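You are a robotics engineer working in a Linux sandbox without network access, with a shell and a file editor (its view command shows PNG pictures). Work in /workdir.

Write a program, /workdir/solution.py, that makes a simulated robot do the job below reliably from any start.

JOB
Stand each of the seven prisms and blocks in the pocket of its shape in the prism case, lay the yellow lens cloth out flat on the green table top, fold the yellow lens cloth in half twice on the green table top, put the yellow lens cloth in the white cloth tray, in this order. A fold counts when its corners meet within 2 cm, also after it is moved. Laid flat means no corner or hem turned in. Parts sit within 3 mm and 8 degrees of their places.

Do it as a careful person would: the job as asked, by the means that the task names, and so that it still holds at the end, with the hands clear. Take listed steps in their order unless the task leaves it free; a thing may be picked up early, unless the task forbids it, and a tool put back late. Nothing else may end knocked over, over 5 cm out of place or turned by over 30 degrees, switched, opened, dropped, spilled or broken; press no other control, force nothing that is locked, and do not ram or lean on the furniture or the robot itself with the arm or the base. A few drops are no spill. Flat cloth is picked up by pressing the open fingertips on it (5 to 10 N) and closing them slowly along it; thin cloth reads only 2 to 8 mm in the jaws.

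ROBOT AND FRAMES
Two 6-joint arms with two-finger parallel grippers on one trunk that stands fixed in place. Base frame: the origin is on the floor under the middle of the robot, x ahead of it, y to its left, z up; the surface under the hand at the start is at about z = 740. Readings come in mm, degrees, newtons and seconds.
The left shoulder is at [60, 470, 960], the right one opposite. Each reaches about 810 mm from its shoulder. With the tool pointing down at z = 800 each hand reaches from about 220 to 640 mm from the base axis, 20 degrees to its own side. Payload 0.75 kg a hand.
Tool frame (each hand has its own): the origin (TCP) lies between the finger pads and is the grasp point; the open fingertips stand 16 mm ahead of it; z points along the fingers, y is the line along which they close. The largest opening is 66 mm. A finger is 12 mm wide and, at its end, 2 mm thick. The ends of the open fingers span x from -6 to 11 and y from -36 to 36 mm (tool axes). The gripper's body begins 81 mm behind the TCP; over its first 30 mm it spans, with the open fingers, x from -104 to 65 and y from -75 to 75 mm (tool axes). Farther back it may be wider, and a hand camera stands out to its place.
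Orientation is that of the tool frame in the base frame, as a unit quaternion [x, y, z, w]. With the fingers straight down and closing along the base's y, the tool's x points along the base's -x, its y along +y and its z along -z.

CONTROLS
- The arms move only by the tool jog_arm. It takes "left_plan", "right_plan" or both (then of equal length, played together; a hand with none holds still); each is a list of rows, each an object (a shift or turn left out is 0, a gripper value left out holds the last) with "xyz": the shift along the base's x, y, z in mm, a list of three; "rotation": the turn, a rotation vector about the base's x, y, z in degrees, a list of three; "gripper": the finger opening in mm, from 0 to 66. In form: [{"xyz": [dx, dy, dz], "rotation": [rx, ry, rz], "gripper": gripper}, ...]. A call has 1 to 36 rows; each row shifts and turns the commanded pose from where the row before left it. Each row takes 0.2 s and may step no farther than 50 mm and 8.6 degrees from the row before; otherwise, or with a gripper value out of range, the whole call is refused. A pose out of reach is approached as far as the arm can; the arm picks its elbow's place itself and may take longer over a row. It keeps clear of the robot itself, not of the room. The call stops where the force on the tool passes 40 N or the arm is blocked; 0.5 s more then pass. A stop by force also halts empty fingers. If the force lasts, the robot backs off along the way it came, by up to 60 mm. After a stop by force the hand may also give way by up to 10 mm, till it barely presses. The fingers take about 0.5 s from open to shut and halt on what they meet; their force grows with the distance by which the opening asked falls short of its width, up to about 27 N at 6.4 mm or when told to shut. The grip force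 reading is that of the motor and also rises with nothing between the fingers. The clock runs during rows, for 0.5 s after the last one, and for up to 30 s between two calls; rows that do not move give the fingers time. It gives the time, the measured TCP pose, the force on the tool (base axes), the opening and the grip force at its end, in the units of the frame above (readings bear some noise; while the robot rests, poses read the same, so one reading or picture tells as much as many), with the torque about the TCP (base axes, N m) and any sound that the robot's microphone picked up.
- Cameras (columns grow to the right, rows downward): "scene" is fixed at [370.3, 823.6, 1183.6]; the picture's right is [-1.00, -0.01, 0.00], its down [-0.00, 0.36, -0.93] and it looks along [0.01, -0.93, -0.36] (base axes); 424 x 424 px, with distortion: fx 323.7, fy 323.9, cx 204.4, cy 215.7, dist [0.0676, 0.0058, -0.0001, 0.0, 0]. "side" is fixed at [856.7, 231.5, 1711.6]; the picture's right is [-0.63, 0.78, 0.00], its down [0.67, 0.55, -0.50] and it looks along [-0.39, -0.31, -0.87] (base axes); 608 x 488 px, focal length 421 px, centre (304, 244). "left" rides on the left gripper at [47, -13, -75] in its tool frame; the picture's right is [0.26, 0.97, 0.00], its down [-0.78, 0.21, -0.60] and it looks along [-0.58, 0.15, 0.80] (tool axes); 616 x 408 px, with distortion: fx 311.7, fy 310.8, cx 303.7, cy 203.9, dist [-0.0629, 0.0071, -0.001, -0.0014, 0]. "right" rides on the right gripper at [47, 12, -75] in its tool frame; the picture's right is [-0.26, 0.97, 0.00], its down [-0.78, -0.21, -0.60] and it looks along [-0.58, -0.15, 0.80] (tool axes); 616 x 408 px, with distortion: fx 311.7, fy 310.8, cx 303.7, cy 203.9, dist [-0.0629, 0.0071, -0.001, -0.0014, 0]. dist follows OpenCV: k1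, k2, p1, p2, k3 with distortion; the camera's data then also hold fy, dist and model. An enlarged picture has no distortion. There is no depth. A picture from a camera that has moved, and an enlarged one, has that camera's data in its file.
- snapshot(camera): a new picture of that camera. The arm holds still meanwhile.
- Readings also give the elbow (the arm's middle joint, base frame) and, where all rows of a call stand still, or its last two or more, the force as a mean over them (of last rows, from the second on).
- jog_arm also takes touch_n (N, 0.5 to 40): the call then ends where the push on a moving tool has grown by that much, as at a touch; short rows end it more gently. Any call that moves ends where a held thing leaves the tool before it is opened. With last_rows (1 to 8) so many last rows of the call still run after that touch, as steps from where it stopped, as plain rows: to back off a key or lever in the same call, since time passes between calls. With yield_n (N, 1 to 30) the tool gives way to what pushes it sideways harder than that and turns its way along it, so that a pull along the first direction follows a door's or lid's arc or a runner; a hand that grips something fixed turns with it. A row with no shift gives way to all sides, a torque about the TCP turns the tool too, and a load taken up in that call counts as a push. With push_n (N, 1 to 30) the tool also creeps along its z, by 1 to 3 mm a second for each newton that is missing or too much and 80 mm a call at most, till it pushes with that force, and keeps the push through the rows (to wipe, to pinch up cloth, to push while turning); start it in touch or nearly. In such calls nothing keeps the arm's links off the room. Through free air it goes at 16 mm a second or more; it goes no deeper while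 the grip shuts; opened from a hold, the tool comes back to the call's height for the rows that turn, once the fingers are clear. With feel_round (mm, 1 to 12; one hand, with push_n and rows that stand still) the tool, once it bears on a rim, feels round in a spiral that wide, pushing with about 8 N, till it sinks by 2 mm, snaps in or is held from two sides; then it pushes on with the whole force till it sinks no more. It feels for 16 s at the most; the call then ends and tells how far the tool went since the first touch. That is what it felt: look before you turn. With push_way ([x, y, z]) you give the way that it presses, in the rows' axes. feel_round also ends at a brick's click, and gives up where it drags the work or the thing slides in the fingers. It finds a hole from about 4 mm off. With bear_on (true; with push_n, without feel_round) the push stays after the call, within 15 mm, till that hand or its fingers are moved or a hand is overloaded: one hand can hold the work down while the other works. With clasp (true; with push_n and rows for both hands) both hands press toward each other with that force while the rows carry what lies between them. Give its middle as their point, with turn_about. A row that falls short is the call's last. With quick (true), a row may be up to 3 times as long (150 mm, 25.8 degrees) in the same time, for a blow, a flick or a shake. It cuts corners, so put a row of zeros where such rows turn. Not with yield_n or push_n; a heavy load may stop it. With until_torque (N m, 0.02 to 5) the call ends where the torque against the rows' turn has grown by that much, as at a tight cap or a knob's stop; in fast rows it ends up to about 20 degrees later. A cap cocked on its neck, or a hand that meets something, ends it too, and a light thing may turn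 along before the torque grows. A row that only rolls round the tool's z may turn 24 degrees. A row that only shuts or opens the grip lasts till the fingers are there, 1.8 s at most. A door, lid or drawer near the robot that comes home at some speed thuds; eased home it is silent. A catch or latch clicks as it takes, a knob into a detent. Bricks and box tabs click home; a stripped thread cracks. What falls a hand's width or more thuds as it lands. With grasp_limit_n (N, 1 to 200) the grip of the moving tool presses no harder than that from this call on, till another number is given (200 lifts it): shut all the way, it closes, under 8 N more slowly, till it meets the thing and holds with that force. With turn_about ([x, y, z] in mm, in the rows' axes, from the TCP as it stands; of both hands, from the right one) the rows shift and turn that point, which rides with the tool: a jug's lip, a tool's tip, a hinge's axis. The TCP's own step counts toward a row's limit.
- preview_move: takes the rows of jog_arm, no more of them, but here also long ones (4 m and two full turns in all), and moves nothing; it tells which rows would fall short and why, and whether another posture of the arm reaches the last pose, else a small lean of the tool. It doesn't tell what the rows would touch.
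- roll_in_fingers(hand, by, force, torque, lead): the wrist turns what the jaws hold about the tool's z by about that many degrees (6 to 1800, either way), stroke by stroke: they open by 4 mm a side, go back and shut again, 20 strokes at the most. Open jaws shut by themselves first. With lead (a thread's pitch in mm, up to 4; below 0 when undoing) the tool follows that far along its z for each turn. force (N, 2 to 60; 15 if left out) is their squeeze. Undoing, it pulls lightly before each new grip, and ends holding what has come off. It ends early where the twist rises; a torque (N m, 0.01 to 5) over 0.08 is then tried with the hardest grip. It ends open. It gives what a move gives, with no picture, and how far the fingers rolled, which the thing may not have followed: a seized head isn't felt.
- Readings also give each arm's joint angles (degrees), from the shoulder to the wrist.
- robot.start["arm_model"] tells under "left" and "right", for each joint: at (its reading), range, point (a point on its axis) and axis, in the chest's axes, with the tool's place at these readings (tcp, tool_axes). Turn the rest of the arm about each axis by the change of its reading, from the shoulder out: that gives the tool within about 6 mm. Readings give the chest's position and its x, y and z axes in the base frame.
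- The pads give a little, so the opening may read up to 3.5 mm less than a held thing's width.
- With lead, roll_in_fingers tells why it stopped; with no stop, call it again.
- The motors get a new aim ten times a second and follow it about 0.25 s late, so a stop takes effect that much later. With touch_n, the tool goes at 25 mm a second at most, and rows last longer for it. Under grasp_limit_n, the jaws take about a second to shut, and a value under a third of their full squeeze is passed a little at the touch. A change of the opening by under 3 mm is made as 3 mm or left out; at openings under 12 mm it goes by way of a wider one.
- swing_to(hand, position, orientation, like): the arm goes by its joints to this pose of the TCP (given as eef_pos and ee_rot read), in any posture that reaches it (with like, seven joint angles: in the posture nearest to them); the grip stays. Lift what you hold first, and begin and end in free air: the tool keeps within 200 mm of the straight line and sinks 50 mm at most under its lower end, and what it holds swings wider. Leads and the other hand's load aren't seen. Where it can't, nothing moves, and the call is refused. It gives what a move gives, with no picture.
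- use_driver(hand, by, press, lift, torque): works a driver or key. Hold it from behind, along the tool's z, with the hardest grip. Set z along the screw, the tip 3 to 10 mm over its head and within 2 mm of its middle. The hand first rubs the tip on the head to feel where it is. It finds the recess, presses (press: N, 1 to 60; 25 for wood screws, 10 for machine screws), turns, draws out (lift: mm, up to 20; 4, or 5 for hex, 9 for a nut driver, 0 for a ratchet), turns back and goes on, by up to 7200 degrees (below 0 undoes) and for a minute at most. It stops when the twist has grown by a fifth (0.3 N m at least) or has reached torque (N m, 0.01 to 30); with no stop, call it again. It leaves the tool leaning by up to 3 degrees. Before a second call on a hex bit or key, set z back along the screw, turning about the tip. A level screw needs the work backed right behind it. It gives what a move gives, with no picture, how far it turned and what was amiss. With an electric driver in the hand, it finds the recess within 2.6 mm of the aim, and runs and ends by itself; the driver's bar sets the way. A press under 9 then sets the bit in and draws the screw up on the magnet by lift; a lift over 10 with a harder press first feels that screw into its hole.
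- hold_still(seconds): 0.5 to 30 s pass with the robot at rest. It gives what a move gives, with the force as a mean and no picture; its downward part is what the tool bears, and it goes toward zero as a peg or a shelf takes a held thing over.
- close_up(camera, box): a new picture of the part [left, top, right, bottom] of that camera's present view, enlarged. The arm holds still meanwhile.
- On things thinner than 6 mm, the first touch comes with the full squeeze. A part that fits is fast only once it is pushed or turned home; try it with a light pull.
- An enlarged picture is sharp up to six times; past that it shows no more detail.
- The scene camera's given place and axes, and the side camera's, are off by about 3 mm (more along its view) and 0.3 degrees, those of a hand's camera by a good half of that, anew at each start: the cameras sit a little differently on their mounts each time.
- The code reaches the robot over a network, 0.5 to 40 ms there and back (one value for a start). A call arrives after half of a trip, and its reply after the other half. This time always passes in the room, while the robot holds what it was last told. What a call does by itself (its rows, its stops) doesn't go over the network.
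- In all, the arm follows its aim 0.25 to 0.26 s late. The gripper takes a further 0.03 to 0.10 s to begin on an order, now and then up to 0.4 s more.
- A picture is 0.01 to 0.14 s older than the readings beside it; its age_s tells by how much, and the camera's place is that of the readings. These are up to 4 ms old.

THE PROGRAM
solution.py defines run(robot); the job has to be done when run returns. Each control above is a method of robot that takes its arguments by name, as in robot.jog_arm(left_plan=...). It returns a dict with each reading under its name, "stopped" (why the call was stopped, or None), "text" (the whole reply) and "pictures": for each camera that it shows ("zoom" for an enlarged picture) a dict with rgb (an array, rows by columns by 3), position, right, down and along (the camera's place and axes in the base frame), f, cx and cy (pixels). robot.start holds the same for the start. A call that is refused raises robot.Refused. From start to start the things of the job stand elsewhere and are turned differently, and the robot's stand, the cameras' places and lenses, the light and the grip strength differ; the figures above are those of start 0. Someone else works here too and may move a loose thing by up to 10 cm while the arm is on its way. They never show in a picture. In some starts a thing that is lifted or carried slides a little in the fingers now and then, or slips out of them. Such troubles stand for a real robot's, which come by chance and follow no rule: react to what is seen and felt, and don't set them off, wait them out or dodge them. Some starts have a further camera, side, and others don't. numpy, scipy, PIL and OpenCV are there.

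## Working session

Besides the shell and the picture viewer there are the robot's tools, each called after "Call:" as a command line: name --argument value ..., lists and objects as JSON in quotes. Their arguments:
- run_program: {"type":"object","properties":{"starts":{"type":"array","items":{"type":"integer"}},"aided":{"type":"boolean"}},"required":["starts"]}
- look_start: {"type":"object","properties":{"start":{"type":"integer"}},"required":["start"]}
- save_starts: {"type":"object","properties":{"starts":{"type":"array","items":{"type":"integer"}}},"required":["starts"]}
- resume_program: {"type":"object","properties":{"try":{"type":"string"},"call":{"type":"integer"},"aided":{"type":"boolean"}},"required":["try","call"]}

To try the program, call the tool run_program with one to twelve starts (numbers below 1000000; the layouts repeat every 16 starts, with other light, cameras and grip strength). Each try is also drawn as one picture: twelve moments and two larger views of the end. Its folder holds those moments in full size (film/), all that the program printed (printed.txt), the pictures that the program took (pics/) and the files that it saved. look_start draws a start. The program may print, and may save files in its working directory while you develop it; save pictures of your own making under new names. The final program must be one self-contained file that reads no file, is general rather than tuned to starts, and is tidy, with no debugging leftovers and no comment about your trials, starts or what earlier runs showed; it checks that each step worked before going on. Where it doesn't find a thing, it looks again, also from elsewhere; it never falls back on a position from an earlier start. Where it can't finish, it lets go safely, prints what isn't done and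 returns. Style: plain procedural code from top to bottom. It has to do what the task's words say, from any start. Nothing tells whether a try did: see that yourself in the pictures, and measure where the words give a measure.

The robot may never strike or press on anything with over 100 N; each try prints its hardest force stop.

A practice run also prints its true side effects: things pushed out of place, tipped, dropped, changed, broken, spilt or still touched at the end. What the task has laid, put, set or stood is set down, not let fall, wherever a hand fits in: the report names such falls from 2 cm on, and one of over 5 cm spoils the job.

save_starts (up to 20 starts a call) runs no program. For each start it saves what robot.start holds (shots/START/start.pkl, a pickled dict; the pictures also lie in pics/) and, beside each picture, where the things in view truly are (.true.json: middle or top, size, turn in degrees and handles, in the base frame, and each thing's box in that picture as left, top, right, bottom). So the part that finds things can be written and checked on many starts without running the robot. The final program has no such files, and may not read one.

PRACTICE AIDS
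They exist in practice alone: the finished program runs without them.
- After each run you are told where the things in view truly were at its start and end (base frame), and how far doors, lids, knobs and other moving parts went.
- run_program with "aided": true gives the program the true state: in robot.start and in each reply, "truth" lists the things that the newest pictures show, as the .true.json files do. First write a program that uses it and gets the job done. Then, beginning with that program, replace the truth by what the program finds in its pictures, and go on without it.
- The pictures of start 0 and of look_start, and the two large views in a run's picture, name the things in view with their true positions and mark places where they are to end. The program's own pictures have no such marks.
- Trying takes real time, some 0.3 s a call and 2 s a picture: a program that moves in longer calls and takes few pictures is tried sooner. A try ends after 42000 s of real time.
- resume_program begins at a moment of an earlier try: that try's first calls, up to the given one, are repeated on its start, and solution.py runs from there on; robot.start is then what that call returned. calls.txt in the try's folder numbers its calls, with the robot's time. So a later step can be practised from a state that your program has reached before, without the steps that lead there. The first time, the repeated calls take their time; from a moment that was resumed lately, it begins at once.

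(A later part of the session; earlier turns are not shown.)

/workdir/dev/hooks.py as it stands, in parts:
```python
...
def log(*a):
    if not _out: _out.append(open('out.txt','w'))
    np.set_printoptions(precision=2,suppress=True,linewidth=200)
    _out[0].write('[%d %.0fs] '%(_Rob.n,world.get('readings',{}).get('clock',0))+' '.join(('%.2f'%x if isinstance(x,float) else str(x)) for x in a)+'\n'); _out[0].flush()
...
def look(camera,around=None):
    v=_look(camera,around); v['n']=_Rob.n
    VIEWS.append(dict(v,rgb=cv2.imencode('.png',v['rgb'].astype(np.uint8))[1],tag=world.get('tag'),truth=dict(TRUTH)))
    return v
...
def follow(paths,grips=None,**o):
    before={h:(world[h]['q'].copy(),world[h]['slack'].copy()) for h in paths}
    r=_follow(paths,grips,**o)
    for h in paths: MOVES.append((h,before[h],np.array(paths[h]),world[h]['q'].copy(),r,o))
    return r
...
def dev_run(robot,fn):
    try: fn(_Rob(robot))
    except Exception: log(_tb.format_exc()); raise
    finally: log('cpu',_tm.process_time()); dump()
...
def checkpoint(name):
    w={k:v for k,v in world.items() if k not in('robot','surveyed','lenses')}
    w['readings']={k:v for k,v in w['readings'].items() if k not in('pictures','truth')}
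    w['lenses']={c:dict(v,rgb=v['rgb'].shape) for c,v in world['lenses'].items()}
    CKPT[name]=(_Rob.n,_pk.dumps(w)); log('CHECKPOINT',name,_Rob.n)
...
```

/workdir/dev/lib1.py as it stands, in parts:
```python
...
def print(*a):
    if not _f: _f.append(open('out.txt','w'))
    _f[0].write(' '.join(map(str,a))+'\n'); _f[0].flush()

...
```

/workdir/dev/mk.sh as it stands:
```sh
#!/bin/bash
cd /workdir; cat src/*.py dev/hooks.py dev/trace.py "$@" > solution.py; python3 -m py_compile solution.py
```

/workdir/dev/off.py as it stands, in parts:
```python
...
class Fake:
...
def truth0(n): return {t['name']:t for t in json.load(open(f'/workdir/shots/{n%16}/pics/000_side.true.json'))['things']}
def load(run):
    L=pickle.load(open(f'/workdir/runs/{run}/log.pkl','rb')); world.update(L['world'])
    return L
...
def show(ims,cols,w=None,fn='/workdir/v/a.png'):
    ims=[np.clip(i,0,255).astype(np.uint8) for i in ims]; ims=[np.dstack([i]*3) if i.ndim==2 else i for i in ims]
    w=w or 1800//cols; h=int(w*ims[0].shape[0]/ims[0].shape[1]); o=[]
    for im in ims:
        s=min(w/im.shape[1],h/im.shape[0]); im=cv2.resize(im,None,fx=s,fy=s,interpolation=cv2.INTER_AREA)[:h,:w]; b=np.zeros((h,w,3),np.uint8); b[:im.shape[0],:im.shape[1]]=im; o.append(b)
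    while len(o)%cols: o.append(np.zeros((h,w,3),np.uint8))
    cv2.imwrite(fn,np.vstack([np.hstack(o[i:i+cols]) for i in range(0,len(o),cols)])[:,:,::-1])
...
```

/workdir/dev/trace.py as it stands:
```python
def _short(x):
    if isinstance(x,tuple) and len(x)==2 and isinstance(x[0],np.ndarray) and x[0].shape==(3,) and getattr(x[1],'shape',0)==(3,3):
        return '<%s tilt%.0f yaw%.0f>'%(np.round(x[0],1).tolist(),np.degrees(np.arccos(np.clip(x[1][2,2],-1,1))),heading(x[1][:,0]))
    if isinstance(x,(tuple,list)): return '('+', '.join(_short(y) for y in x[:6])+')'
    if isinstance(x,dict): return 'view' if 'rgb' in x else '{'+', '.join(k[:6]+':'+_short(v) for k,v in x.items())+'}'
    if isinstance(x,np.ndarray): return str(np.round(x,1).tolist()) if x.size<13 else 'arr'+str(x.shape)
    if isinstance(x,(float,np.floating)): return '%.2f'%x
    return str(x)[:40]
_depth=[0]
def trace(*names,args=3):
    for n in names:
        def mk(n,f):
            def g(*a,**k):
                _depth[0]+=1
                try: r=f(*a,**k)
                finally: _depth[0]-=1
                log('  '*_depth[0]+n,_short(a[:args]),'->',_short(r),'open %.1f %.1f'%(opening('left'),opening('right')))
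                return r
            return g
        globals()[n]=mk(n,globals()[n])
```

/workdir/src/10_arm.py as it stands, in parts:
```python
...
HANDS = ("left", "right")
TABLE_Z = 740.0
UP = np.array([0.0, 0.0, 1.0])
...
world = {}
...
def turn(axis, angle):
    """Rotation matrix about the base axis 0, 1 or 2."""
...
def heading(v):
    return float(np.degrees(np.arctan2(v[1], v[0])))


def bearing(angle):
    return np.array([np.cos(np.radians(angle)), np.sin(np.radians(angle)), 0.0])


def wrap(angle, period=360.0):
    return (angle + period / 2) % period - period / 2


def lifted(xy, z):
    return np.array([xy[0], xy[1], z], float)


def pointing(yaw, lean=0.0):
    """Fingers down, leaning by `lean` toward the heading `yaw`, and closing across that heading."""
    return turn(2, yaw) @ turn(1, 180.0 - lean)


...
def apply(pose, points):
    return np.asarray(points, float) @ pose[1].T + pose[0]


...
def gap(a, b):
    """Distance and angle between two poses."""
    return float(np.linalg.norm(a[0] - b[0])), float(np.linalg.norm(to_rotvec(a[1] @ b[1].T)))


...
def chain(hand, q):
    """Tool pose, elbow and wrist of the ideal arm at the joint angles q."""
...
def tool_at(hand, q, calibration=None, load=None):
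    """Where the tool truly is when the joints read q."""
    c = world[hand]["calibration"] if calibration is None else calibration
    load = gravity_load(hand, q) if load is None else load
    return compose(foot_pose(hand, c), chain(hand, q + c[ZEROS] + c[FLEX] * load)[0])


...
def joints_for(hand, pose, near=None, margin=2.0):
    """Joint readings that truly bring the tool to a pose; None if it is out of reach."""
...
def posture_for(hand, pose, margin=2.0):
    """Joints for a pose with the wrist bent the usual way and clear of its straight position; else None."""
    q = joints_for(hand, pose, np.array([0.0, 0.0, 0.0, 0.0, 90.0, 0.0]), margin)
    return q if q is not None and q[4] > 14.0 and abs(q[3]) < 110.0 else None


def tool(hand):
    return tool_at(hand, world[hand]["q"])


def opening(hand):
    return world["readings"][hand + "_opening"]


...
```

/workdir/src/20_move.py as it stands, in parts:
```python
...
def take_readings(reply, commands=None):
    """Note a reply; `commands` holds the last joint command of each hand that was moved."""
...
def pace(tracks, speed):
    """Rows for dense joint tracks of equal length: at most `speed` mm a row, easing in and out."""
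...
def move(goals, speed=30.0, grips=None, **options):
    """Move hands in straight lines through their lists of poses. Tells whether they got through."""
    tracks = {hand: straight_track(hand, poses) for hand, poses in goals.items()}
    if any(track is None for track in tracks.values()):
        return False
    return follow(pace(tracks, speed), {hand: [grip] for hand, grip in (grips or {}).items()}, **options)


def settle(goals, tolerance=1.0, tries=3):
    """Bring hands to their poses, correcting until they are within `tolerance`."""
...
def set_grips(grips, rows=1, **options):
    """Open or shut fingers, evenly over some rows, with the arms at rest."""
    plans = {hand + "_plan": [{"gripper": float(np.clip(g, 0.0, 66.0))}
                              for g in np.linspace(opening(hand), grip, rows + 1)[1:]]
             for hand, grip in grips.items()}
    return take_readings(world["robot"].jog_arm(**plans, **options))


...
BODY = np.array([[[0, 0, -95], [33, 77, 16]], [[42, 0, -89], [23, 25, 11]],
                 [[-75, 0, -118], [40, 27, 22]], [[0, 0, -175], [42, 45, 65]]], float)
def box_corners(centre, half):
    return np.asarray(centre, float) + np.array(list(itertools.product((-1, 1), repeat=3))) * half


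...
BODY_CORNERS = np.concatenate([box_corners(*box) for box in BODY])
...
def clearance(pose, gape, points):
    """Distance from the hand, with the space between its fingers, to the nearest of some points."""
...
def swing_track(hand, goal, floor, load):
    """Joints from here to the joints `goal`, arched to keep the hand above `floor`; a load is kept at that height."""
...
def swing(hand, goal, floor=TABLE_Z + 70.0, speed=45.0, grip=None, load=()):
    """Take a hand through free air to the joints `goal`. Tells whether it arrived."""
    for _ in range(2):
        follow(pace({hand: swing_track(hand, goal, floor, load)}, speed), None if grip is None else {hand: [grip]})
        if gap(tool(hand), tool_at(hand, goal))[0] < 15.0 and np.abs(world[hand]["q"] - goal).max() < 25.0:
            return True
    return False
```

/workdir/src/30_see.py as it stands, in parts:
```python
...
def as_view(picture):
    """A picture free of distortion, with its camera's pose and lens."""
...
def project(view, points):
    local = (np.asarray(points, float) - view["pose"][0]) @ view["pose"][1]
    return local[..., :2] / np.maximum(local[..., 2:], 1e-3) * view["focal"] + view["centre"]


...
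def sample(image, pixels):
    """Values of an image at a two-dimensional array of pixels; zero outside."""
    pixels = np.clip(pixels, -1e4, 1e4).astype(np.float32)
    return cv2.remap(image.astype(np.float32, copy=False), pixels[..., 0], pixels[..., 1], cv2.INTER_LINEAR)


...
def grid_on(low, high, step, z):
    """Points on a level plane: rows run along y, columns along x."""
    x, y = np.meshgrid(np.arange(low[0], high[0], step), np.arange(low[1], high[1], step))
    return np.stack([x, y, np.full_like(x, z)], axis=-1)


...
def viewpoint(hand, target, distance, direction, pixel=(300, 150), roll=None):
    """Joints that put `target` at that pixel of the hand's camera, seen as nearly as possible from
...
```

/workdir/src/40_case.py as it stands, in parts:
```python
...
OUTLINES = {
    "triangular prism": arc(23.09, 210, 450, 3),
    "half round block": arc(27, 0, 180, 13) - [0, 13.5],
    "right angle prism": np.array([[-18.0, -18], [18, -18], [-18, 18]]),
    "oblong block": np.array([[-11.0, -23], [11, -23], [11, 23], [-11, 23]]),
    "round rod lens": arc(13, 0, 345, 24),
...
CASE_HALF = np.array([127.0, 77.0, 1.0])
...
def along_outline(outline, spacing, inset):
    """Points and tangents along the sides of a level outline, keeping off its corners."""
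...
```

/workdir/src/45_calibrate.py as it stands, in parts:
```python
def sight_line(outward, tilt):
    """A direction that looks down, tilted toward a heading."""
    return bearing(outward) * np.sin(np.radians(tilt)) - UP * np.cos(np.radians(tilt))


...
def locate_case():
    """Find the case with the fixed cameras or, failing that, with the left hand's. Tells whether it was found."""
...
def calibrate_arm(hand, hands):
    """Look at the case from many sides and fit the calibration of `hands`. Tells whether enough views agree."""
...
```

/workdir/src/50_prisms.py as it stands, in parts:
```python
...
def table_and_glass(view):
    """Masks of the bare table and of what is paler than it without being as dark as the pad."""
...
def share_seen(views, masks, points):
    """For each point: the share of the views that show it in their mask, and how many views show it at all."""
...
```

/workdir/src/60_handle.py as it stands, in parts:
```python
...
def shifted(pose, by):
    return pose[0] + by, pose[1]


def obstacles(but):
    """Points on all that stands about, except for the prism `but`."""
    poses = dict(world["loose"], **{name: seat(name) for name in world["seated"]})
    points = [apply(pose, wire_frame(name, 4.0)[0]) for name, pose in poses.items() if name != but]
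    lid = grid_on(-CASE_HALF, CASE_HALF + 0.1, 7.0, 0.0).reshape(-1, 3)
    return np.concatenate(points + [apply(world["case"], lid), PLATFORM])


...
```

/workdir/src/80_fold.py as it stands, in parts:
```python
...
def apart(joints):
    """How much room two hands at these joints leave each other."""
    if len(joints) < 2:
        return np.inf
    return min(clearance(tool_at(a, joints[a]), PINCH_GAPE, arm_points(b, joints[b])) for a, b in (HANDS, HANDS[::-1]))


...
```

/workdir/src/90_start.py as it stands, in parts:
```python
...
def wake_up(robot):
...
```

View /workdir/v/a.png

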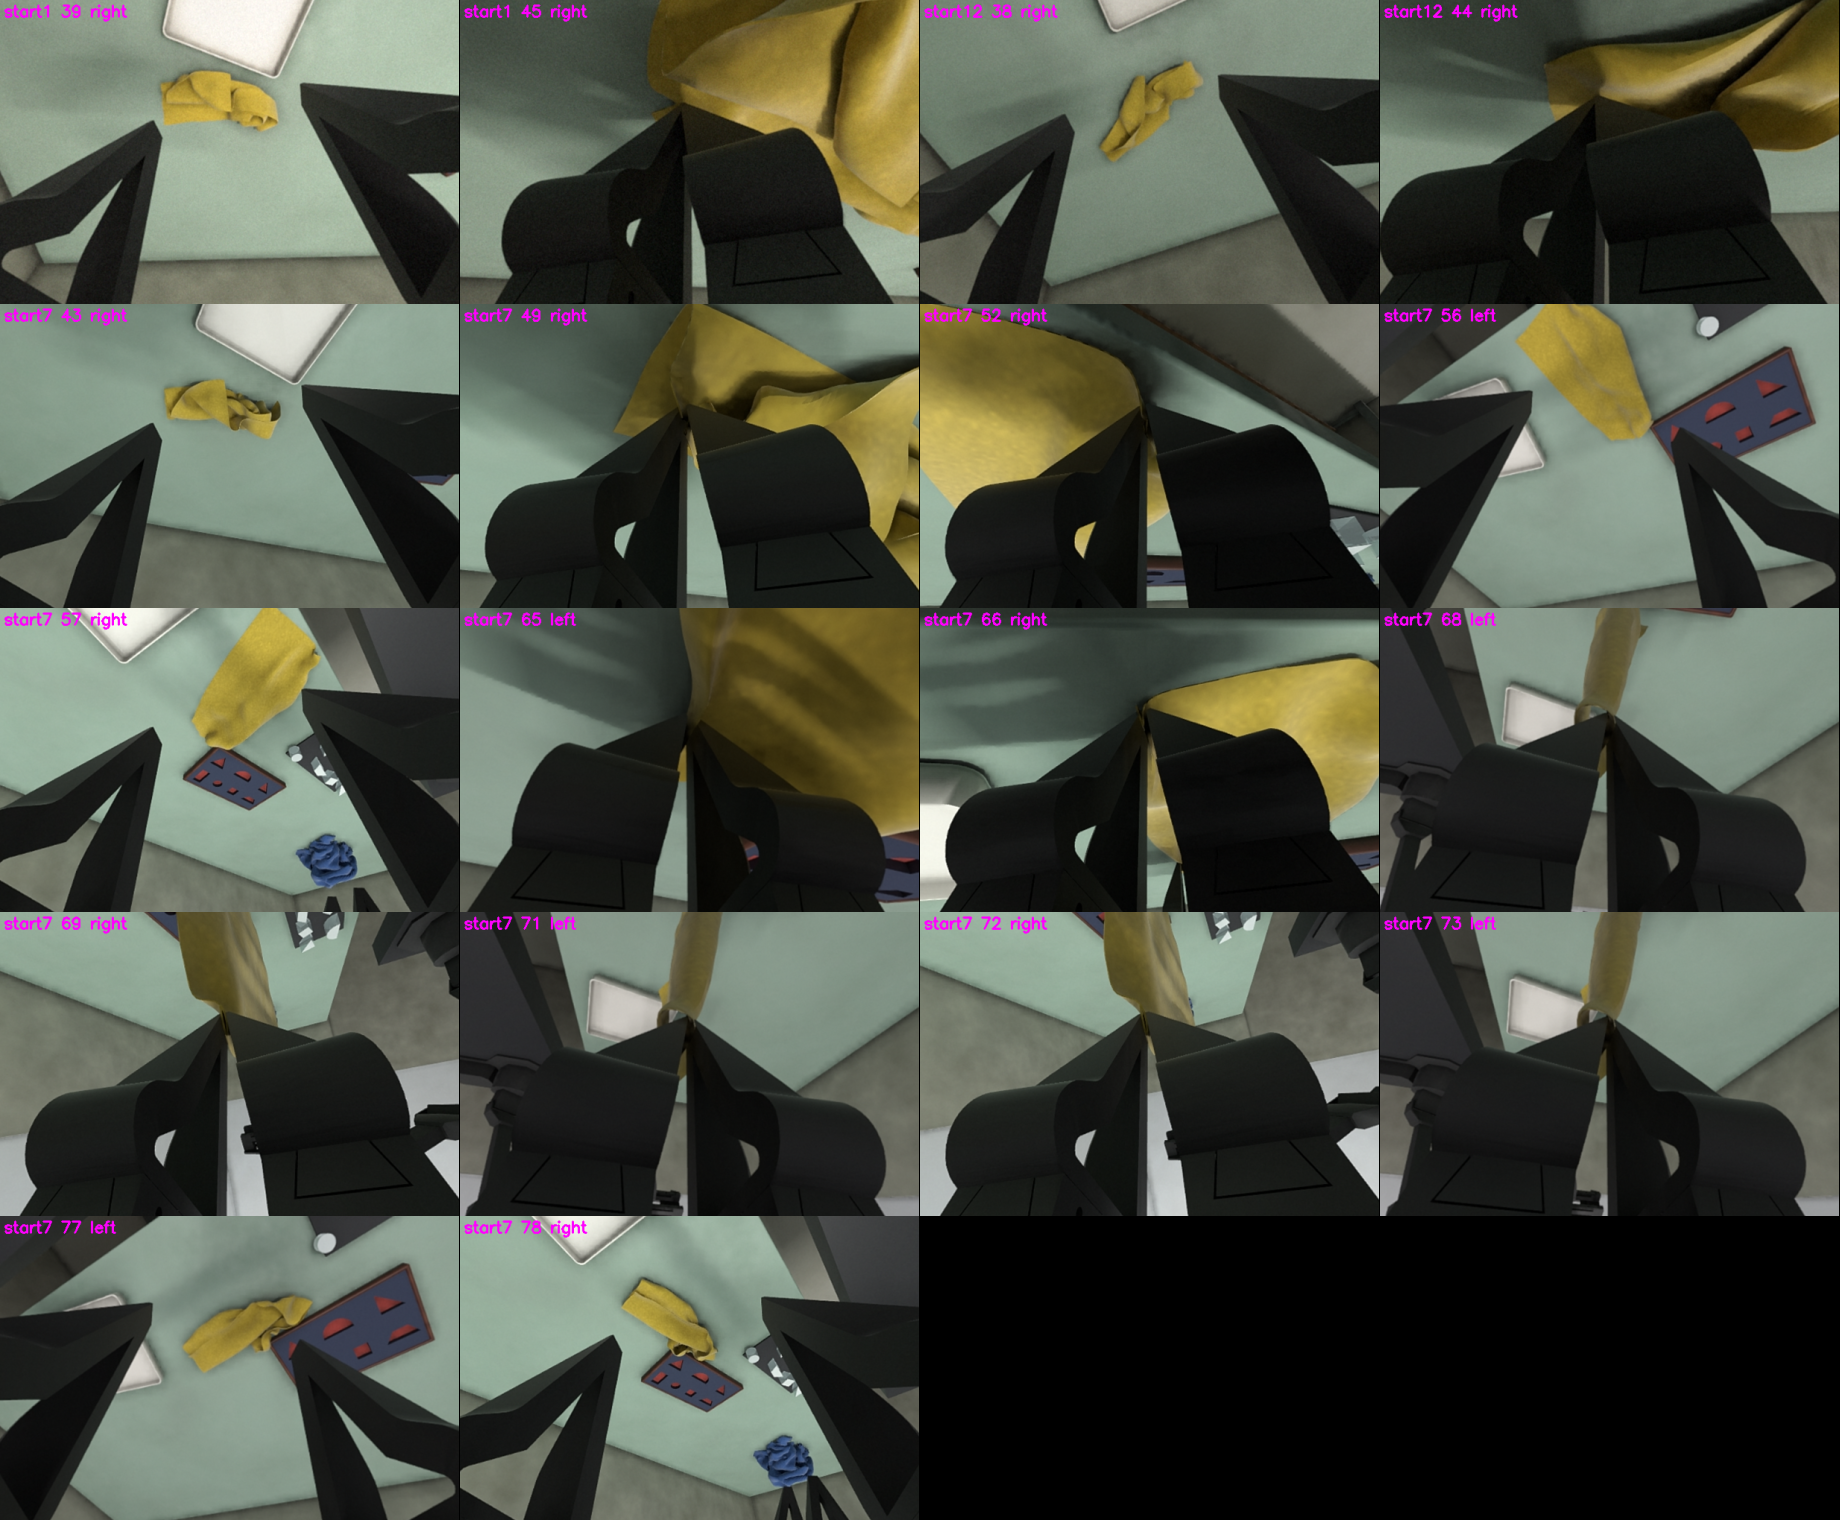

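```bash
cd /workdir; python3 - <<'E'
import json
for n in (0,1,9,14):
  for t in json.load(open(f'/workdir/shots/{n}/pics/000_side.true.json'))['things']:
    if 'table' in t['name']: print(n,t)
E
cat > src/70_cloth.py <<'E'


# ---------------------------------------------------------------- seeing the cloth and the tray

CLOTH_SIDE, TRAY_SIDE, TRAY_HEIGHT = 300.0, 210.0, 25.0
MAP_STEP = 2.0
MAP = grid_on((150, -800), (950, 600), MAP_STEP, TABLE_Z + 1.5)
SQUARE = np.array([[1.0, 1], [-1, 1], [-1, -1], [1, -1]]) / 2


def cloth_mask(view):
    r, g, b = np.moveaxis(cv2.GaussianBlur(view["rgb"], (0, 0), 0.6) + 4.0, -1, 0).clip(1.0)
    return (r * g > 3.0 * b * b) & (r > 0.9 * g) & (r < 1.55 * g) & (g > 35)


def largest_patch(mask):
    labels = ndimage.label(mask)[0]
    return ndimage.binary_fill_holes(labels == 1 + np.bincount(labels.ravel(), minlength=2)[1:].argmax())


def depth_in(region):
    """How far each cell of the map lies inside a region; below zero outside it."""
    inner, outer = (cv2.distanceTransform(part.astype(np.uint8), cv2.DIST_L2, 5) for part in (region, ~region))
    return (inner - outer - np.where(region, 0.5, -0.5)).clip(-500, 500) * MAP_STEP


def map_at(values, points):
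    cells = (np.asarray(points, float)[..., :2] - MAP[0, 0, :2]) / MAP_STEP
    return ndimage.map_coordinates(values, [cells[..., 1], cells[..., 0]], order=1, mode="nearest")


def region_of(polygon):
    cells = (np.asarray(polygon)[:, :2] - MAP[0, 0, :2]) / MAP_STEP * 16
    return cv2.fillPoly(np.zeros(MAP.shape[:2], np.uint8), [cells.round().astype(np.int32)], 1, shift=4) > 0


def outline_of(region):
    """Points round a region of the map, counter-clockwise and 2 mm apart."""
    contours = cv2.findContours(region.astype(np.uint8), cv2.RETR_EXTERNAL, cv2.CHAIN_APPROX_NONE)[0]
    line = max(contours, key=len)[::-1, 0] * MAP_STEP + MAP[0, 0, :2]
    line = ndimage.gaussian_filter1d(line, 0.8, axis=0, mode="wrap")
    line = np.r_[line, line[:1]]
    marks = np.r_[0.0, np.cumsum(np.linalg.norm(np.diff(line, axis=0), axis=1))]
    return np.array([np.interp(np.arange(0.0, marks[-1] - 1.0, 2.0), marks, axis) for axis in line.T]).T


def rectangle(place, length, width):
    """The corners of a level rectangle round a pose, counter-clockwise from its far left one."""
    return apply(place, np.c_[SQUARE * [length, width], np.zeros(4)])


def swing_all(goals, floor=TABLE_Z + 70.0, grip=66.0):
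    """Take hands through free air to their joints, together."""
    tracks = {hand: swing_track(hand, q, floor, ()) for hand, q in goals.items()}
    follow(pace(tracks, 45.0), {hand: [grip] for hand in goals})
    return all(gap(tool(hand), tool_at(hand, q))[0] < 15.0 or swing(hand, q, floor) for hand, q in goals.items())


def watch(target, hands=HANDS, distance=470.0, tilt=18.0):
    """Pictures of a spot of the table, taken by these hands from high above."""
    goals = {}
    for hand in hands:
        outward = heading(lifted(target, 0.0) - world[hand]["shoulder"])
        q = viewpoint(hand, lifted(target, TABLE_Z), distance, sight_line(outward, tilt), (310, 170), outward)
        if q is not None:
            goals[hand] = q
    return [look(hand) for hand in goals] if goals and swing_all(goals) else []


def chart(views):
    """Maps of the cloth, of the bare table and of all that the views show."""
    yellow, seen = share_seen(views, [cloth_mask(view) for view in views], MAP)
    green = share_seen(views, [table_and_glass(view)[0] for view in views], MAP)[0]
    return largest_patch(yellow > np.maximum(0.3, 1.1 * green)), green > 0.3, seen > 0.5


def find_tray(views):
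    """The pose of the tray's floor, if some view shows all of it."""
    for view in views:
        pixels = project(view, MAP + TRAY_HEIGHT * UP)
        white = sample(table_and_glass(view)[1] & (view["rgb"].mean(axis=2) > 90), pixels) > 0.5
        labels, count = ndimage.label(ndimage.binary_opening(white & (MAP[..., 0] > 200.0), np.ones((5, 5))))
        for patch in (ndimage.binary_fill_holes(labels == k + 1) for k in range(count)):
            middle, sides, yaw = cv2.minAreaRect(MAP[patch][:, :2].astype(np.float32))
            if np.all(np.abs(np.array(sides) - TRAY_SIDE - 4.0) < 18.0) and patch.sum() * MAP_STEP ** 2 > 0.85 * np.prod(sides):
                return lifted(middle, TABLE_Z + 3.0), turn(2, wrap(yaw, 90.0))
    return None


def corners_along(outline):
    """The convex corners of an outline, each with its place, inward bisector and angle."""
    def angles(reach):
        ahead, behind = np.roll(outline, -reach, axis=0) - outline, np.roll(outline, reach, axis=0) - outline
        return np.degrees(np.arctan2(behind[:, 1], behind[:, 0]) - np.arctan2(ahead[:, 1], ahead[:, 0])) % 360, ahead

    wide, ahead = angles(14)
    blunt = wide + angles(6)[0]
    peaks = np.flatnonzero((blunt == ndimage.minimum_filter1d(blunt, 21, mode="wrap")) & (wide < 150))
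    return [{"index": k, "at": outline[k], "inward": heading(ahead[k]) + wide[k] / 2, "angle": wide[k]} for k in peaks]


def choose_place(free, length, width):
    """The pose at which a rectangle of cloth has the most room while both hands reach its corners."""
    raised = region_of(rectangle(world["tray"], TRAY_SIDE, TRAY_SIDE)) | region_of(rectangle(world["case"], *2 * CASE_HALF[:2]))
    room, clear = depth_in(free), depth_in(~raised)
    middles, best = grid_on((340, -300), (560, 250), 5.0, TABLE_Z).reshape(-1, 1, 3), (np.inf, None)
    for yaw in range(-40, 41, 4):
        corners = rectangle((np.zeros(3), turn(2, yaw)), length, width)
        rim = middles + along_outline(corners[:, :2], 12.0, 0.0)[0]
        cost = 1.5 * (18.0 - map_at(room, rim).min(axis=1)).clip(0) + 3.0 * (28.0 - map_at(clear, rim).min(axis=1)).clip(0)
        cost += 0.3 * (20.0 - map_at(clear, rim + 60.0 * bearing(yaw)).min(axis=1)).clip(0) + 0.1 * abs(yaw)
        cost += 3.0 * (250.0 - rim[..., 0].min(axis=1)).clip(0)
        for hand, own in zip(HANDS, (corners[:2], corners[2:])):
            reach = np.linalg.norm((middles + own - world[hand]["shoulder"])[..., :2], axis=2).max(axis=1)
            cost += 0.1 * (reach - 560.0).clip(0) + 0.5 * (reach - 670.0).clip(0) + 10.0 * (reach - 705.0).clip(0)
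        best = min(best, (cost.min(), (middles[cost.argmin(), 0], turn(2, yaw))), key=lambda option: option[0])
    return best[1]
E
cat > dev/t12.py <<'E'
exec(open('/workdir/dev/off.py').read())
ims=[]
for n in range(16):
    wake_up(Fake(n)); T=truth0(n); v=as_view(Fake(n).start['pictures']['side']); v['camera']='side'
    P=lambda t:(np.array(t['centre']),turn(2,t['yaw']))
    world['tray']=P(T['white cloth tray']); world['case']=P(T['prism case'])
    free=~region_of(rectangle(P(T['black pad']),250,125))&(MAP[...,0]>230)
    t=time.time(); pl=choose_place(free,300,300); c=rectangle(pl,300,300); p2=choose_place(free,300,150); c2=rectangle(p2,300,150)
    print(n,pl[0],heading(pl[1][:,0]),[round(np.linalg.norm((c[k]-world[h]['shoulder'])[:2])) for h,k in(('left',0),('right',3))],p2[0],heading(p2[1][:,0]),[round(np.linalg.norm((c2[k]-world[h]['shoulder'])[:2])) for h,k in(('left',0),('right',3))],round(time.time()-t,1),_short(find_tray([v])) if 0 else find_tray([v]) and np.round(find_tray([v])[0]-world['tray'][0]))
    im=sample(v['rgb'],project(v,MAP)).clip(0,255).astype(np.uint8)
    for cc,col in((c,(255,255,0)),(c2,(255,0,255))): cv2.polylines(im,[((cc[:,:2]-MAP[0,0,:2])/2).astype(np.int32)],True,col,2)
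    ims.append(np.ascontiguousarray(im.transpose(1,0,2)[::-1,::-1][80:,:620]))
show(ims,4,440)
E
python3 dev/t12.py
```

```text
0 {'name': 'green table top', 'top': [635.0, 150.0, 740.0], 'size': [2150.0, 810.0], 'yaw': -90.0}
1 {'name': 'green table top', 'top': [635.0, 350.0, 740.0], 'size': [2150.0, 810.0], 'yaw': -90.0}
9 {'name': 'green table top', 'top': [635.0, 350.0, 740.0], 'size': [2150.0, 810.0], 'yaw': -90.0}
14 {'name': 'green table top', 'top': [585.0, 200.0, 740.0], 'size': [2150.0, 810.0], 'yaw': -90.0}
0 [ 400. -180.  740.] 0.0 [700, 510] [ 420. -165.  740.] 28.0 [676, 612] 2.5 [-2.  0. -9.]
1 [410.  60. 740.] -4.0 [578, 613] [400.   0. 740.] 0.0 [629, 629] 2.3 [ 0. 10. -9.]
2 [ 400. -120.  740.] 0.0 [659, 529] [400. -85. 740.] 0.0 [686, 580] 2.4 [ 7. -1. -9.]
3 [515. 100. 740.] -16.0 [694, 677] [405.  65. 740.] -4.0 [605, 665] 2.4 None
4 [ 400. -120.  740.] 0.0 [659, 529] [400. -45. 740.] 0.0 [659, 602] 2.4 [ 3. -2. -9.]
5 [ 400. -185.  740.] 0.0 [704, 508] [400.  30. 740.] 0.0 [611, 649] 2.6 None
6 [400. 100. 740.] 0.0 [537, 645] [400.  25. 740.] 0.0 [614, 645] 2.6 [ 6.  1. -9.]
7 [ 400. -180.  740.] 0.0 [700, 510] [400.  25. 740.] 0.0 [614, 645] 2.5 [ 2.  0. -9.]
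8 [440.  55. 740.] -12.0 [633, 605] [400.  10. 740.] 0.0 [623, 636] 2.6 [-0.  1. -9.]
9 [ 400. -135.  740.] 0.0 [669, 524] [415. 110. 740.] -16.0 [615, 668] 2.5 [ 6. -0. -9.]
10 [400.  85. 740.] 0.0 [543, 636] [400.  10. 740.] 0.0 [623, 636] 2.6 [ 5. -7. -9.]
11 [455.  55. 740.] -20.0 [671, 588] [400.   0. 740.] 0.0 [629, 629] 2.5 [-1.  1. -9.]
12 [400.  50. 740.] 0.0 [559, 614] [400.   0. 740.] 0.0 [629, 629] 2.6 None
13 [400.  75. 740.] 0.0 [548, 629] [400.   0. 740.] 0.0 [629, 629] 2.7 None
14 [400. -75. 740.] 0.0 [629, 548] [400.   0. 740.] 0.0 [629, 629] 2.5 None
15 [ 410. -155.  740.] -4.0 [704, 513] [ 420. -160.  740.] 20.0 [696, 602] 2.5 None
```

View /workdir/v/a.png

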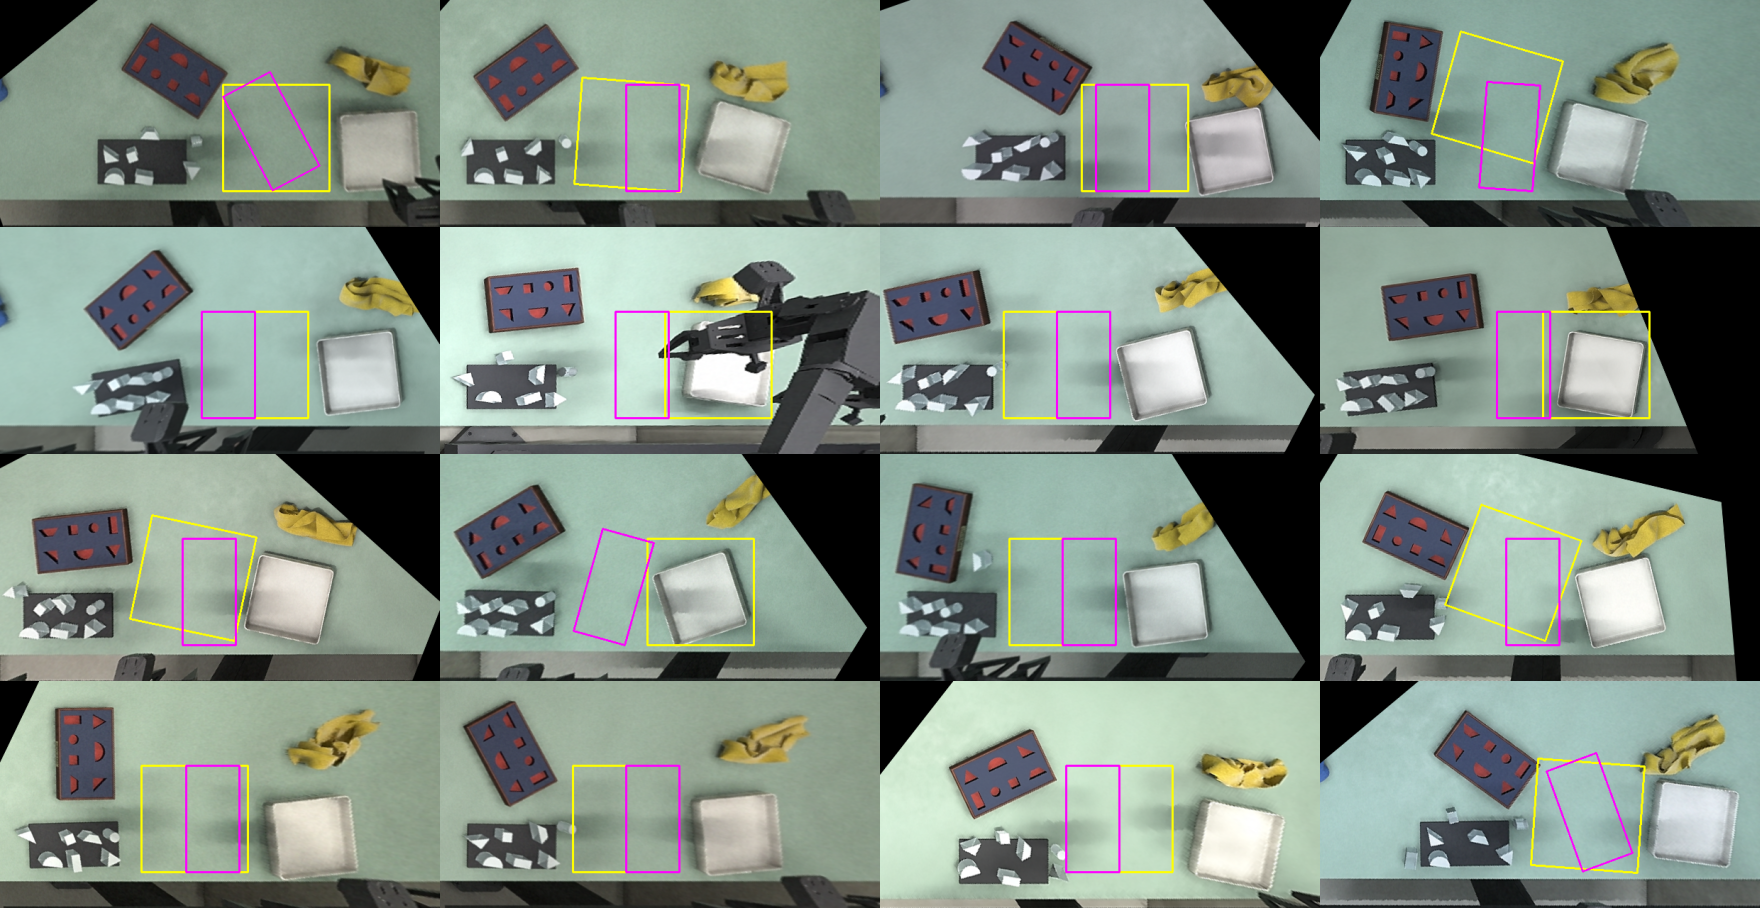

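```bash
cd /workdir; python3 - <<'E'
s=open('src/70_cloth.py').read()
s=s[:s.index('def choose_place')]+'''def in_the_way(corners):
    """How far the tray has to go to the right, along its own side, to leave room for a cloth with these corners."""
    return (-(corners - world["tray"][0]) @ world["tray"][1][:, 1]).max(axis=-1) + TRAY_SIDE / 2 + 28.0


def choose_place(length, width):
    """The pose at which a rectangle of cloth has room, within reach of both hands; the tray may have to give way."""
    room = depth_in(world["free"] | (MAP[..., 1] < world["tray"][0][1] + 160.0) & (MAP[..., 0] > 235.0))
    clear = depth_in(~region_of(rectangle(world["case"], *2 * CASE_HALF[:2])))
    middles, best = grid_on((380, -250), (520, 200), 5.0, TABLE_Z).reshape(-1, 1, 3), (np.inf, None)
    for yaw in range(-30, 31, 5):
        corners = rectangle((np.zeros(3), turn(2, yaw)), length, width)
        rim = middles + along_outline(corners[:, :2], 20.0, 0.0)[0]
        nearest, push = map_at(clear, rim).min(axis=1), in_the_way(middles + corners)
        cost = 2.0 * (18.0 - map_at(room, rim).min(axis=1)).clip(0) + 0.4 * abs(yaw)
        cost += 3.0 * (25.0 - nearest).clip(0) + 0.4 * (55.0 - nearest).clip(0)
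        cost += 0.3 * (20.0 - map_at(clear, rim + 60.0 * bearing(yaw)).min(axis=1)).clip(0)
        cost += 3.0 * (250.0 - rim[..., 0].min(axis=1)).clip(0) + np.where(push > 0, 12.0 + 0.1 * push, 0.0)
        for hand, own in zip(HANDS, (corners[:2], corners[2:])):
            reach = np.linalg.norm((middles + own - world[hand]["shoulder"])[..., :2], axis=2).max(axis=1)
            cost += 0.1 * (reach - 560.0).clip(0) + 0.4 * (reach - 670.0).clip(0) + 10.0 * (reach - 715.0).clip(0)
        best = min(best, (cost.min(), (middles[cost.argmin(), 0], turn(2, yaw))), key=lambda option: option[0])
    return best[1]
'''
open('src/70_cloth.py','w').write(s)
t=open('dev/t12.py').read()
t=t.replace("P=lambda t:(np.array(t['centre']),turn(2,t['yaw']))","P=lambda t:(np.array(t['centre']),turn(2,wrap(t['yaw'],90) if 'tray' in t['name'] else t['yaw']))").replace('free=~',"world['free']=~").replace('choose_place(free,','choose_place(').replace("round(time.time()-t,1),","round(time.time()-t,1),'push',round(in_the_way(c)),round(in_the_way(c2)));(")
open('dev/t12.py','w').write(t)
E
python3 dev/t12.py
cat > src/80_fold.py <<'E'


# ---------------------------------------------------------------- handling the cloth

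TIP = np.array([0.0, 0.0, 16.0])
PINCH_GAPE = 44.0


def tip(hand):
    return apply(tool(hand), TIP)


def tip_pose(point, yaw, lean):
    """The pose that puts the fingertips over a point, their lowest edge at its height."""
    R = pointing(yaw, lean)
    return point + UP * 6.0 * abs(R[2, 0]) - R @ TIP, R


def effort(hand, pose):
    """Joints for a pose and how awkward they are; (None, inf) out of reach."""
    q = posture_for(hand, pose)
    if q is None:
        return None, np.inf
    return q, 1.5 * max(0.0, 48.0 - q[2]) + max(0.0, 40.0 - q[4]) + 0.1 * abs(q[3]) + 0.3 * max(0.0, abs(q[5]) - 100.0)


def arm_points(hand, q):
    """Points on a hand's body and its forearm."""
    pose, (_, elbow, wrist) = tool_at(hand, q), chain(hand, q)
    forearm = [box_corners(point, [25.0] * 3) for point in np.linspace(wrist, elbow, 6)]
    return np.concatenate([apply(pose, BODY_CORNERS), apply(pose, BODY[:, 0]), [apply(pose, TIP)], *forearm])


def apart(joints):
    """How much room two hands at these joints leave each other."""
    if len(joints) < 2:
        return np.inf
    return min(clearance(tool_at(a, joints[a]), PINCH_GAPE, arm_points(b, joints[b])) for a, b in (HANDS, HANDS[::-1]))


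def things():
    """Points on the tray's rim, on the case and on the prisms."""
    rim = along_outline(SQUARE * TRAY_SIDE, 6.0, 0.0)[0]
    return np.concatenate([apply(world["tray"], rim + z * UP) for z in (8.0, TRAY_HEIGHT - 3.0)] + [obstacles(None)])


def stances(hand, options, gape=0.0):
    """From (point, yaw, lean, cost), the ways in which a hand can have its fingertips there; the best first."""
    ways, points = [], things()
    for point, yaw, lean, cost in options:
        pose = tip_pose(point, yaw, lean)
        q, awkward = effort(hand, pose)
        if q is not None:
            room = clearance(pose, gape, points[np.abs(points - pose[0]).max(axis=1) < 170.0])
            cost += awkward + 0.25 * abs(lean - 15.0) + 3.0 * max(0.0, 14.0 - room)
            ways += [{"cost": cost, "point": point, "yaw": yaw, "lean": lean, "q": q}] * bool(room > 4.0)
    return sorted(ways, key=lambda way: way["cost"])


def joint_stance(options):
    """The best choice from each hand's stances that keeps the hands apart, or None."""
    choices = itertools.product(*(ways[:20] for ways in options.values()))
    for choice in sorted(choices, key=lambda ways: sum(way["cost"] for way in ways))[:120]:
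        if apart({hand: way["q"] for hand, way in zip(options, choice)}) > 35.0:
            return dict(zip(options, choice))
    return None


def pinch_stances(hand, corner, depth, across=None):
    """Stances with both open fingertips on the cloth close to a corner, if possible closing along `across`."""
    near, options = lifted(corner, 0.0) + grid_on((-50, -50), (51, 51), 2.0, TABLE_Z).reshape(-1, 3), []
    away = np.linalg.norm(near[:, :2] - corner[:2], axis=1)
    for closing in range(0, 180, 15):
        reach = bearing(closing) * PINCH_GAPE / 2
        lack = (8.0 - np.minimum(map_at(depth, near + reach), map_at(depth, near - reach))).clip(0)
        misses = away + 4.0 * lack
        cost = misses.min() + (0.0 if across is None else 0.3 * abs(wrap(closing - across, 180.0)))
        options += [(near[misses.argmin()], closing + side, lean, cost)
                    for side in (-90, 90) for lean in (0, 15, 30, 40, 47)]
    return stances(hand, options, PINCH_GAPE)


def has_cloth(hand):
    return opening(hand) > 0.8


def pinch(chosen):
    """Press the open fingertips on the cloth and close them. Tells whether all hands have got it."""
    def poses(height):
        return {hand: tip_pose(way["point"] + height * UP, way["yaw"], way["lean"]) for hand, way in chosen.items()}

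    over = {hand: joints_for(hand, shifted(pose, 40.0 * UP - 30.0 * pose[1][:, 2]), chosen[hand]["q"], 0.5)
            for hand, pose in poses(0.0).items()}
    if any(q is None for q in over.values()) or not swing_all(over, TABLE_Z + 60.0, PINCH_GAPE):
        return False
    move({hand: [pose] for hand, pose in poses(12.0).items()}, 15.0)
    settle(poses(7.0), 1.5, 2)
    move({hand: [pose] for hand, pose in poses(-3.0).items()}, 4.0)
    rows = [{"gripper": float(g)} for g in np.r_[[PINCH_GAPE] * 3, np.linspace(PINCH_GAPE, 0.0, 9)[1:], 0.0]]
    take_readings(world["robot"].jog_arm(push_n=7.0, push_way=[0, 0, -1], **{hand + "_plan": rows for hand in chosen}))
    if world["readings"]["stopped"]:
        set_grips({hand: 0.0 for hand in chosen})
    for hand, way in chosen.items():
        world[hand]["stance"] = way
    return all(has_cloth(hand) for hand in chosen)


def plan_way(ways, yaws, start):
    """Poses that lead the fingertips through points, near the headings wished for, with the hands leaning as their
    reach needs. Gives them and the last stances, or None."""
    poses, last = {hand: [] for hand in ways}, start
    for k in range(len(next(iter(ways.values())))):
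        choices = {}
        for hand, way in ways.items():
            yaw, lean, most = last[hand]["yaw"], last[hand]["lean"], min(47.0 + 0.4 * (way[k][2] - TABLE_Z), 85.0)
            choices[hand] = stances(hand, [
                (way[k], yaw + spin, lean + tilt, 0.15 * (abs(spin) + abs(tilt)) + 0.4 * abs(wrap(yaw + spin - yaws[hand][k])))
                for spin in (-45, -30, -15, -5, 0, 5, 15, 30, 45) for tilt in (-40, -25, -12, -5, 0, 5, 12, 25, 40)
                if -20.0 < lean + tilt <= most])
        last = joint_stance(choices)
        if last is None:
            return None
        for hand, way in last.items():
            poses[hand].append(tip_pose(way["point"], way["yaw"], way["lean"]))
    return poses, last


def lead(ways, yaws, speed=25.0):
    """Lead the fingertips through points. Tells whether they got through, still holding the cloth."""
    plan = plan_way(ways, yaws, {hand: world[hand]["stance"] for hand in ways})
    if plan is None:
        return False
    for hand in ways:
        world[hand]["stance"] = plan[1][hand]
    return move(plan[0], speed) and all(has_cloth(hand) for hand in ways)


def lead_bar(hands, steps, speed=25.0):
    """Lead the line between the fingertips through steps of (middle, heading from right to left, length)."""
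    sides = {hand: (0.0 if len(hands) == 1 else 0.5 if hand == "left" else -0.5) for hand in hands}
    ways = {hand: [middle + side * length * bearing(angle) for middle, angle, length in steps]
            for hand, side in sides.items()}
    return lead(ways, {hand: [angle - 180.0 * (hand == "left") for _, angle, _ in steps] for hand in hands}, speed)


def bar(hands):
    line = tip(hands[0]) - tip(hands[-1])
    return (tip(hands[0]) + tip(hands[-1])) / 2, heading(line) if len(hands) > 1 else 45.0, np.linalg.norm(line)


def stretch(middle, angle, length, most):
    """Draw the hands apart till the cloth holds them back. Gives the length at which it is just taut."""
    while length < most and lead_bar(HANDS, [(middle, angle, length + 10.0)], 10.0):
        length += 10.0
        if bar(HANDS)[2] < length - 6.0:
            taut, lag = bar(HANDS)[2], length - bar(HANDS)[2]
            lead_bar(HANDS, [(middle, angle, taut - lag - 8.0)], 10.0)
            return taut - 8.0
    return length


def release(hands, gape=30.0):
    set_grips({hand: gape for hand in hands}, 3)
    move({hand: [shifted(tool(hand), 35.0 * UP - 25.0 * tool(hand)[1][:, 2])] for hand in hands}, 10.0)


def lay_down(hands, place, depth, most):
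    """Lift the pinched cloth till it hangs, draw it taut, and trail it onto the table toward the robot."""
    (middle, angle, length), out = bar(hands), place[1][:, 0]
    top, across = lifted(place[0] + 70.0 * out, TABLE_Z + 360.0), heading(out) + (90.0 if len(hands) > 1 else 45.0)
    rise = [(lifted(middle + t * (top - middle), TABLE_Z + z), angle + t * wrap(across - angle), length - 8.0)
            for t, z in ((0.0, 50), (0.1, 130), (0.25, 220), (0.5, 300), (0.75, 350), (1.0, 360))]
    if not lead_bar(hands, rise):
        return False
    if len(hands) > 1:
        length = stretch(top, across, length - 8.0, most)
    near = place[0] - (CLOTH_SIDE / 2 - 15.0) * out
    fall = [(lifted(near + x * out, TABLE_Z + z), across, length) for x, z in (
        (290, 360), (345, 340), (335, 290), (270, 230), (200, 165), (130, 100), (60, 40), (20, 14), (0, 7))]
    return lead_bar(hands, fall)


def rest(hand):
    return posture_for(hand, (world[hand]["shoulder"] + [280.0, 0.0, 60.0], pointing(0.0, 15.0)))


def push_tray(distance):
    """Slide the tray along its own side, to the right or (below zero) back, with the open right fingers."""
    way = -world["tray"][1][:, 1] * np.sign(distance)
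    first, last = (lifted(world["tray"][0] + (travel - TRAY_SIDE / 2) * way, TABLE_Z + 8.0) for travel in (-28.0, abs(distance) - 11.0))
    for lean, side in itertools.product((0, 15, -15, 30), (0, 180)):
        poses = [tip_pose(point, heading(way) + side, lean) for point in (first + 60.0 * UP, first, last, last - 15.0 * way + 60.0 * UP)]
        joints = [posture_for("right", pose) for pose in poses]
        if all(q is not None for q in joints) and np.ptp(joints, axis=0).max() < 60.0:
            return swing("right", joints[0], grip=60.0) and all(move({"right": [pose]}, 10.0) for pose in poses[1:])
    return False
E
cat > dev/cl.py <<'E'
trace('calibrate_arm','pinch','lay_down','stretch','push_tray',args=0)
def own():
    t=TRUTH.get('yellow lens cloth'); return t and (np.array(t['own_corners']).astype(int).tolist(),t['lies_open'],t['top_z'])
def forces(): return np.array([world['readings'][h+'_force'] for h in HANDS]).round(1).tolist()
_pw=plan_way
def plan_way(*a):
    r=_pw(*a)
    if r is None: log('NO PLAN',_short(list(a[0].values())[0]))
    return r
def shape(target,hands=HANDS):
    world['tag']='watch'; views=watch(target,hands); world['tag']=None
    cloth,green,seen=chart(views); o=outline_of(cloth); cs=corners_along(o); log('watch area',cloth.sum()*4/9e4,own()); log('  corners',[(c['at'].round().astype(int).tolist(),round(c['angle'])) for c in cs])
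    return o,cs,depth_in(cloth)
def st(ch): return ch and {h:(w['point'].round().tolist()[:2],round(w['yaw']),w['lean'],round(w['cost'])) for h,w in ch.items()}
def prepare(robot):
    wake_up(robot); locate_case(); swing('right',rest('right'),grip=66.)
    calibrate_arm('left',['left']); swing('left',rest('left')); calibrate_arm('right',['left','right'])
    log(np.array([s['misfit'] for s in world['sightings']]).round(1))
    for n in OUTLINES:
        if n in TRUTH: world['loose'][n]=(np.array(TRUTH[n]['centre']),np.eye(3))
    world['tag']='survey'; views=watch(np.array([420,-350,0]),['right'])+watch(np.array([420,30,0])); world['tag']=None
    world['tray']=find_tray(views); log('tray',_short(world['tray']),TRUTH['white cloth tray']['centre'],TRUTH['white cloth tray']['yaw'])
    cloth,green,seen=chart(views); world['free']=ndimage.binary_closing(green|cloth|~seen,np.ones((3,3)))
    world['place']=choose_place(300,300); need=in_the_way(rectangle(world['place'],300,300)); log('place',_short(world['place']),need)
    world['cloth at']=MAP[cloth].mean(axis=0)
    if need>0:
        swing('left',rest('left')); push_tray(need+5); world['tray']=find_tray(watch(world['tray'][0]-need*world['tray'][1][:,1],['right'])); log('tray',_short(world['tray']))
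    checkpoint('cal')
E
cat > dev/e21.py <<'E'
def main(robot):
    prepare(robot); place=world['place']
    o,cs,depth=shape(world['cloth at'],['right'])
    A=np.array(TRUTH['yellow lens cloth']['own_corners'])[:,:2]; A=A[A[:,1].argmin()]
    c=min(cs,key=lambda c:np.linalg.norm(c['at']-A))
    swing('left',rest('left'))
    for k in range(2):
        ch=joint_stance({'right':pinch_stances('right',c['at'],depth)}); log(st(ch))
        if pinch(ch): break
        release(['right'])
    look('right'); lay_down(['right'],place,300,0); release(['right'])
    for it in range(4):
        o,cs,depth=shape(place[0]); checkpoint('w%d'%it)
        if TRUTH['yellow lens cloth']['lies_open']>.97: break
        best=[]
        for a,b in itertools.permutations(cs,2):
            d=np.linalg.norm(a['at']-b['at'])
            if 170<d<345: best.append((0.3*abs(d-295)+0.5*abs(a['angle']-90)+0.5*abs(b['angle']-90),a,b))
        best.sort(key=lambda x:x[0]); pick_=None
        for s,a,b in best[:8]:
            ac=heading(a['at']-b['at'])+90
            if abs(wrap(ac-180))>110: continue
            ch=joint_stance({'left':pinch_stances('left',a['at'],depth,ac),'right':pinch_stances('right',b['at'],depth,ac)})
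            s=ch and s+0.2*sum(w['cost'] for w in ch.values())
            if ch and (pick_ is None or s<pick_[0]): pick_=(s,a,b,ch)
        if not pick_: log('no pair'); return
        _,a,b,ch=pick_; log('pair',a['at'],b['at'],st(ch))
        ok=pinch(ch); log(tip('left'),tip('right')); look('left'); look('right')
        if ok: lay_down(HANDS,place,300,400)
        release(HANDS)
    else: shape(place[0]); checkpoint('end')
def run(robot): dev_run(robot,main)
E
dev/mk.sh dev/cl.py dev/e21.py
```

```text
0 [ 400. -200.  740.] 0.0 [714, 504] [ 400. -125.  740.] 0.0 [714, 559] 0.6 push 42 -107
1 [435.  40. 740.] -14.999999999999998 [646, 581] [400.  10. 740.] 0.0 [623, 636] 0.5 push -2 -2
2 [ 400. -170.  740.] 0.0 [693, 512] [ 400. -110.  740.] 0.0 [704, 567] 0.5 push 97 -36
3 [400.  80. 740.] 0.0 [546, 633] [410.  70. 740.] -5.0 [609, 669] 0.6 push 75 -2
4 [ 400. -115.  740.] 0.0 [655, 531] [400. -45. 740.] 0.0 [659, 602] 0.6 push -1 -145
5 [400.   0. 740.] 0.0 [585, 585] [400.  35. 740.] 0.0 [608, 652] 0.6 push 108 0
6 [400.  75. 740.] 0.0 [548, 629] [400.  50. 740.] 0.0 [599, 662] 0.6 push 45 -3
7 [400. -70. 740.] 0.0 [626, 550] [420.  15. 740.] -5.0 [649, 641] 0.6 push 173 -1
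8 [400.  15. 740.] 0.0 [577, 594] [400.  25. 740.] 0.0 [614, 645] 0.5 push 79 -5
9 [400.  40. 740.] 0.0 [564, 608] [400.  60. 740.] 0.0 [594, 669] 0.5 push 148 58
10 [400. 100. 740.] 0.0 [537, 645] [400.  25. 740.] 0.0 [614, 645] 0.5 push -5 -5
11 [400. -20. 740.] 0.0 [596, 575] [400.  10. 740.] 0.0 [623, 636] 0.5 push 101 -1
12 [400.  60. 740.] 0.0 [555, 620] [400.   0. 740.] 0.0 [629, 629] 0.5 push -3 -18
13 [400.  80. 740.] 0.0 [546, 633] [400.   5. 740.] 0.0 [626, 633] 0.6 push -1 -1
14 [405. -85. 740.] 0.0 [640, 548] [400. -25. 740.] 0.0 [645, 614] 0.5 push 0 -132
15 [ 400. -190.  740.] 0.0 [707, 507] [ 400. -125.  740.] 0.0 [714, 559] 0.5 push 59 -80
```

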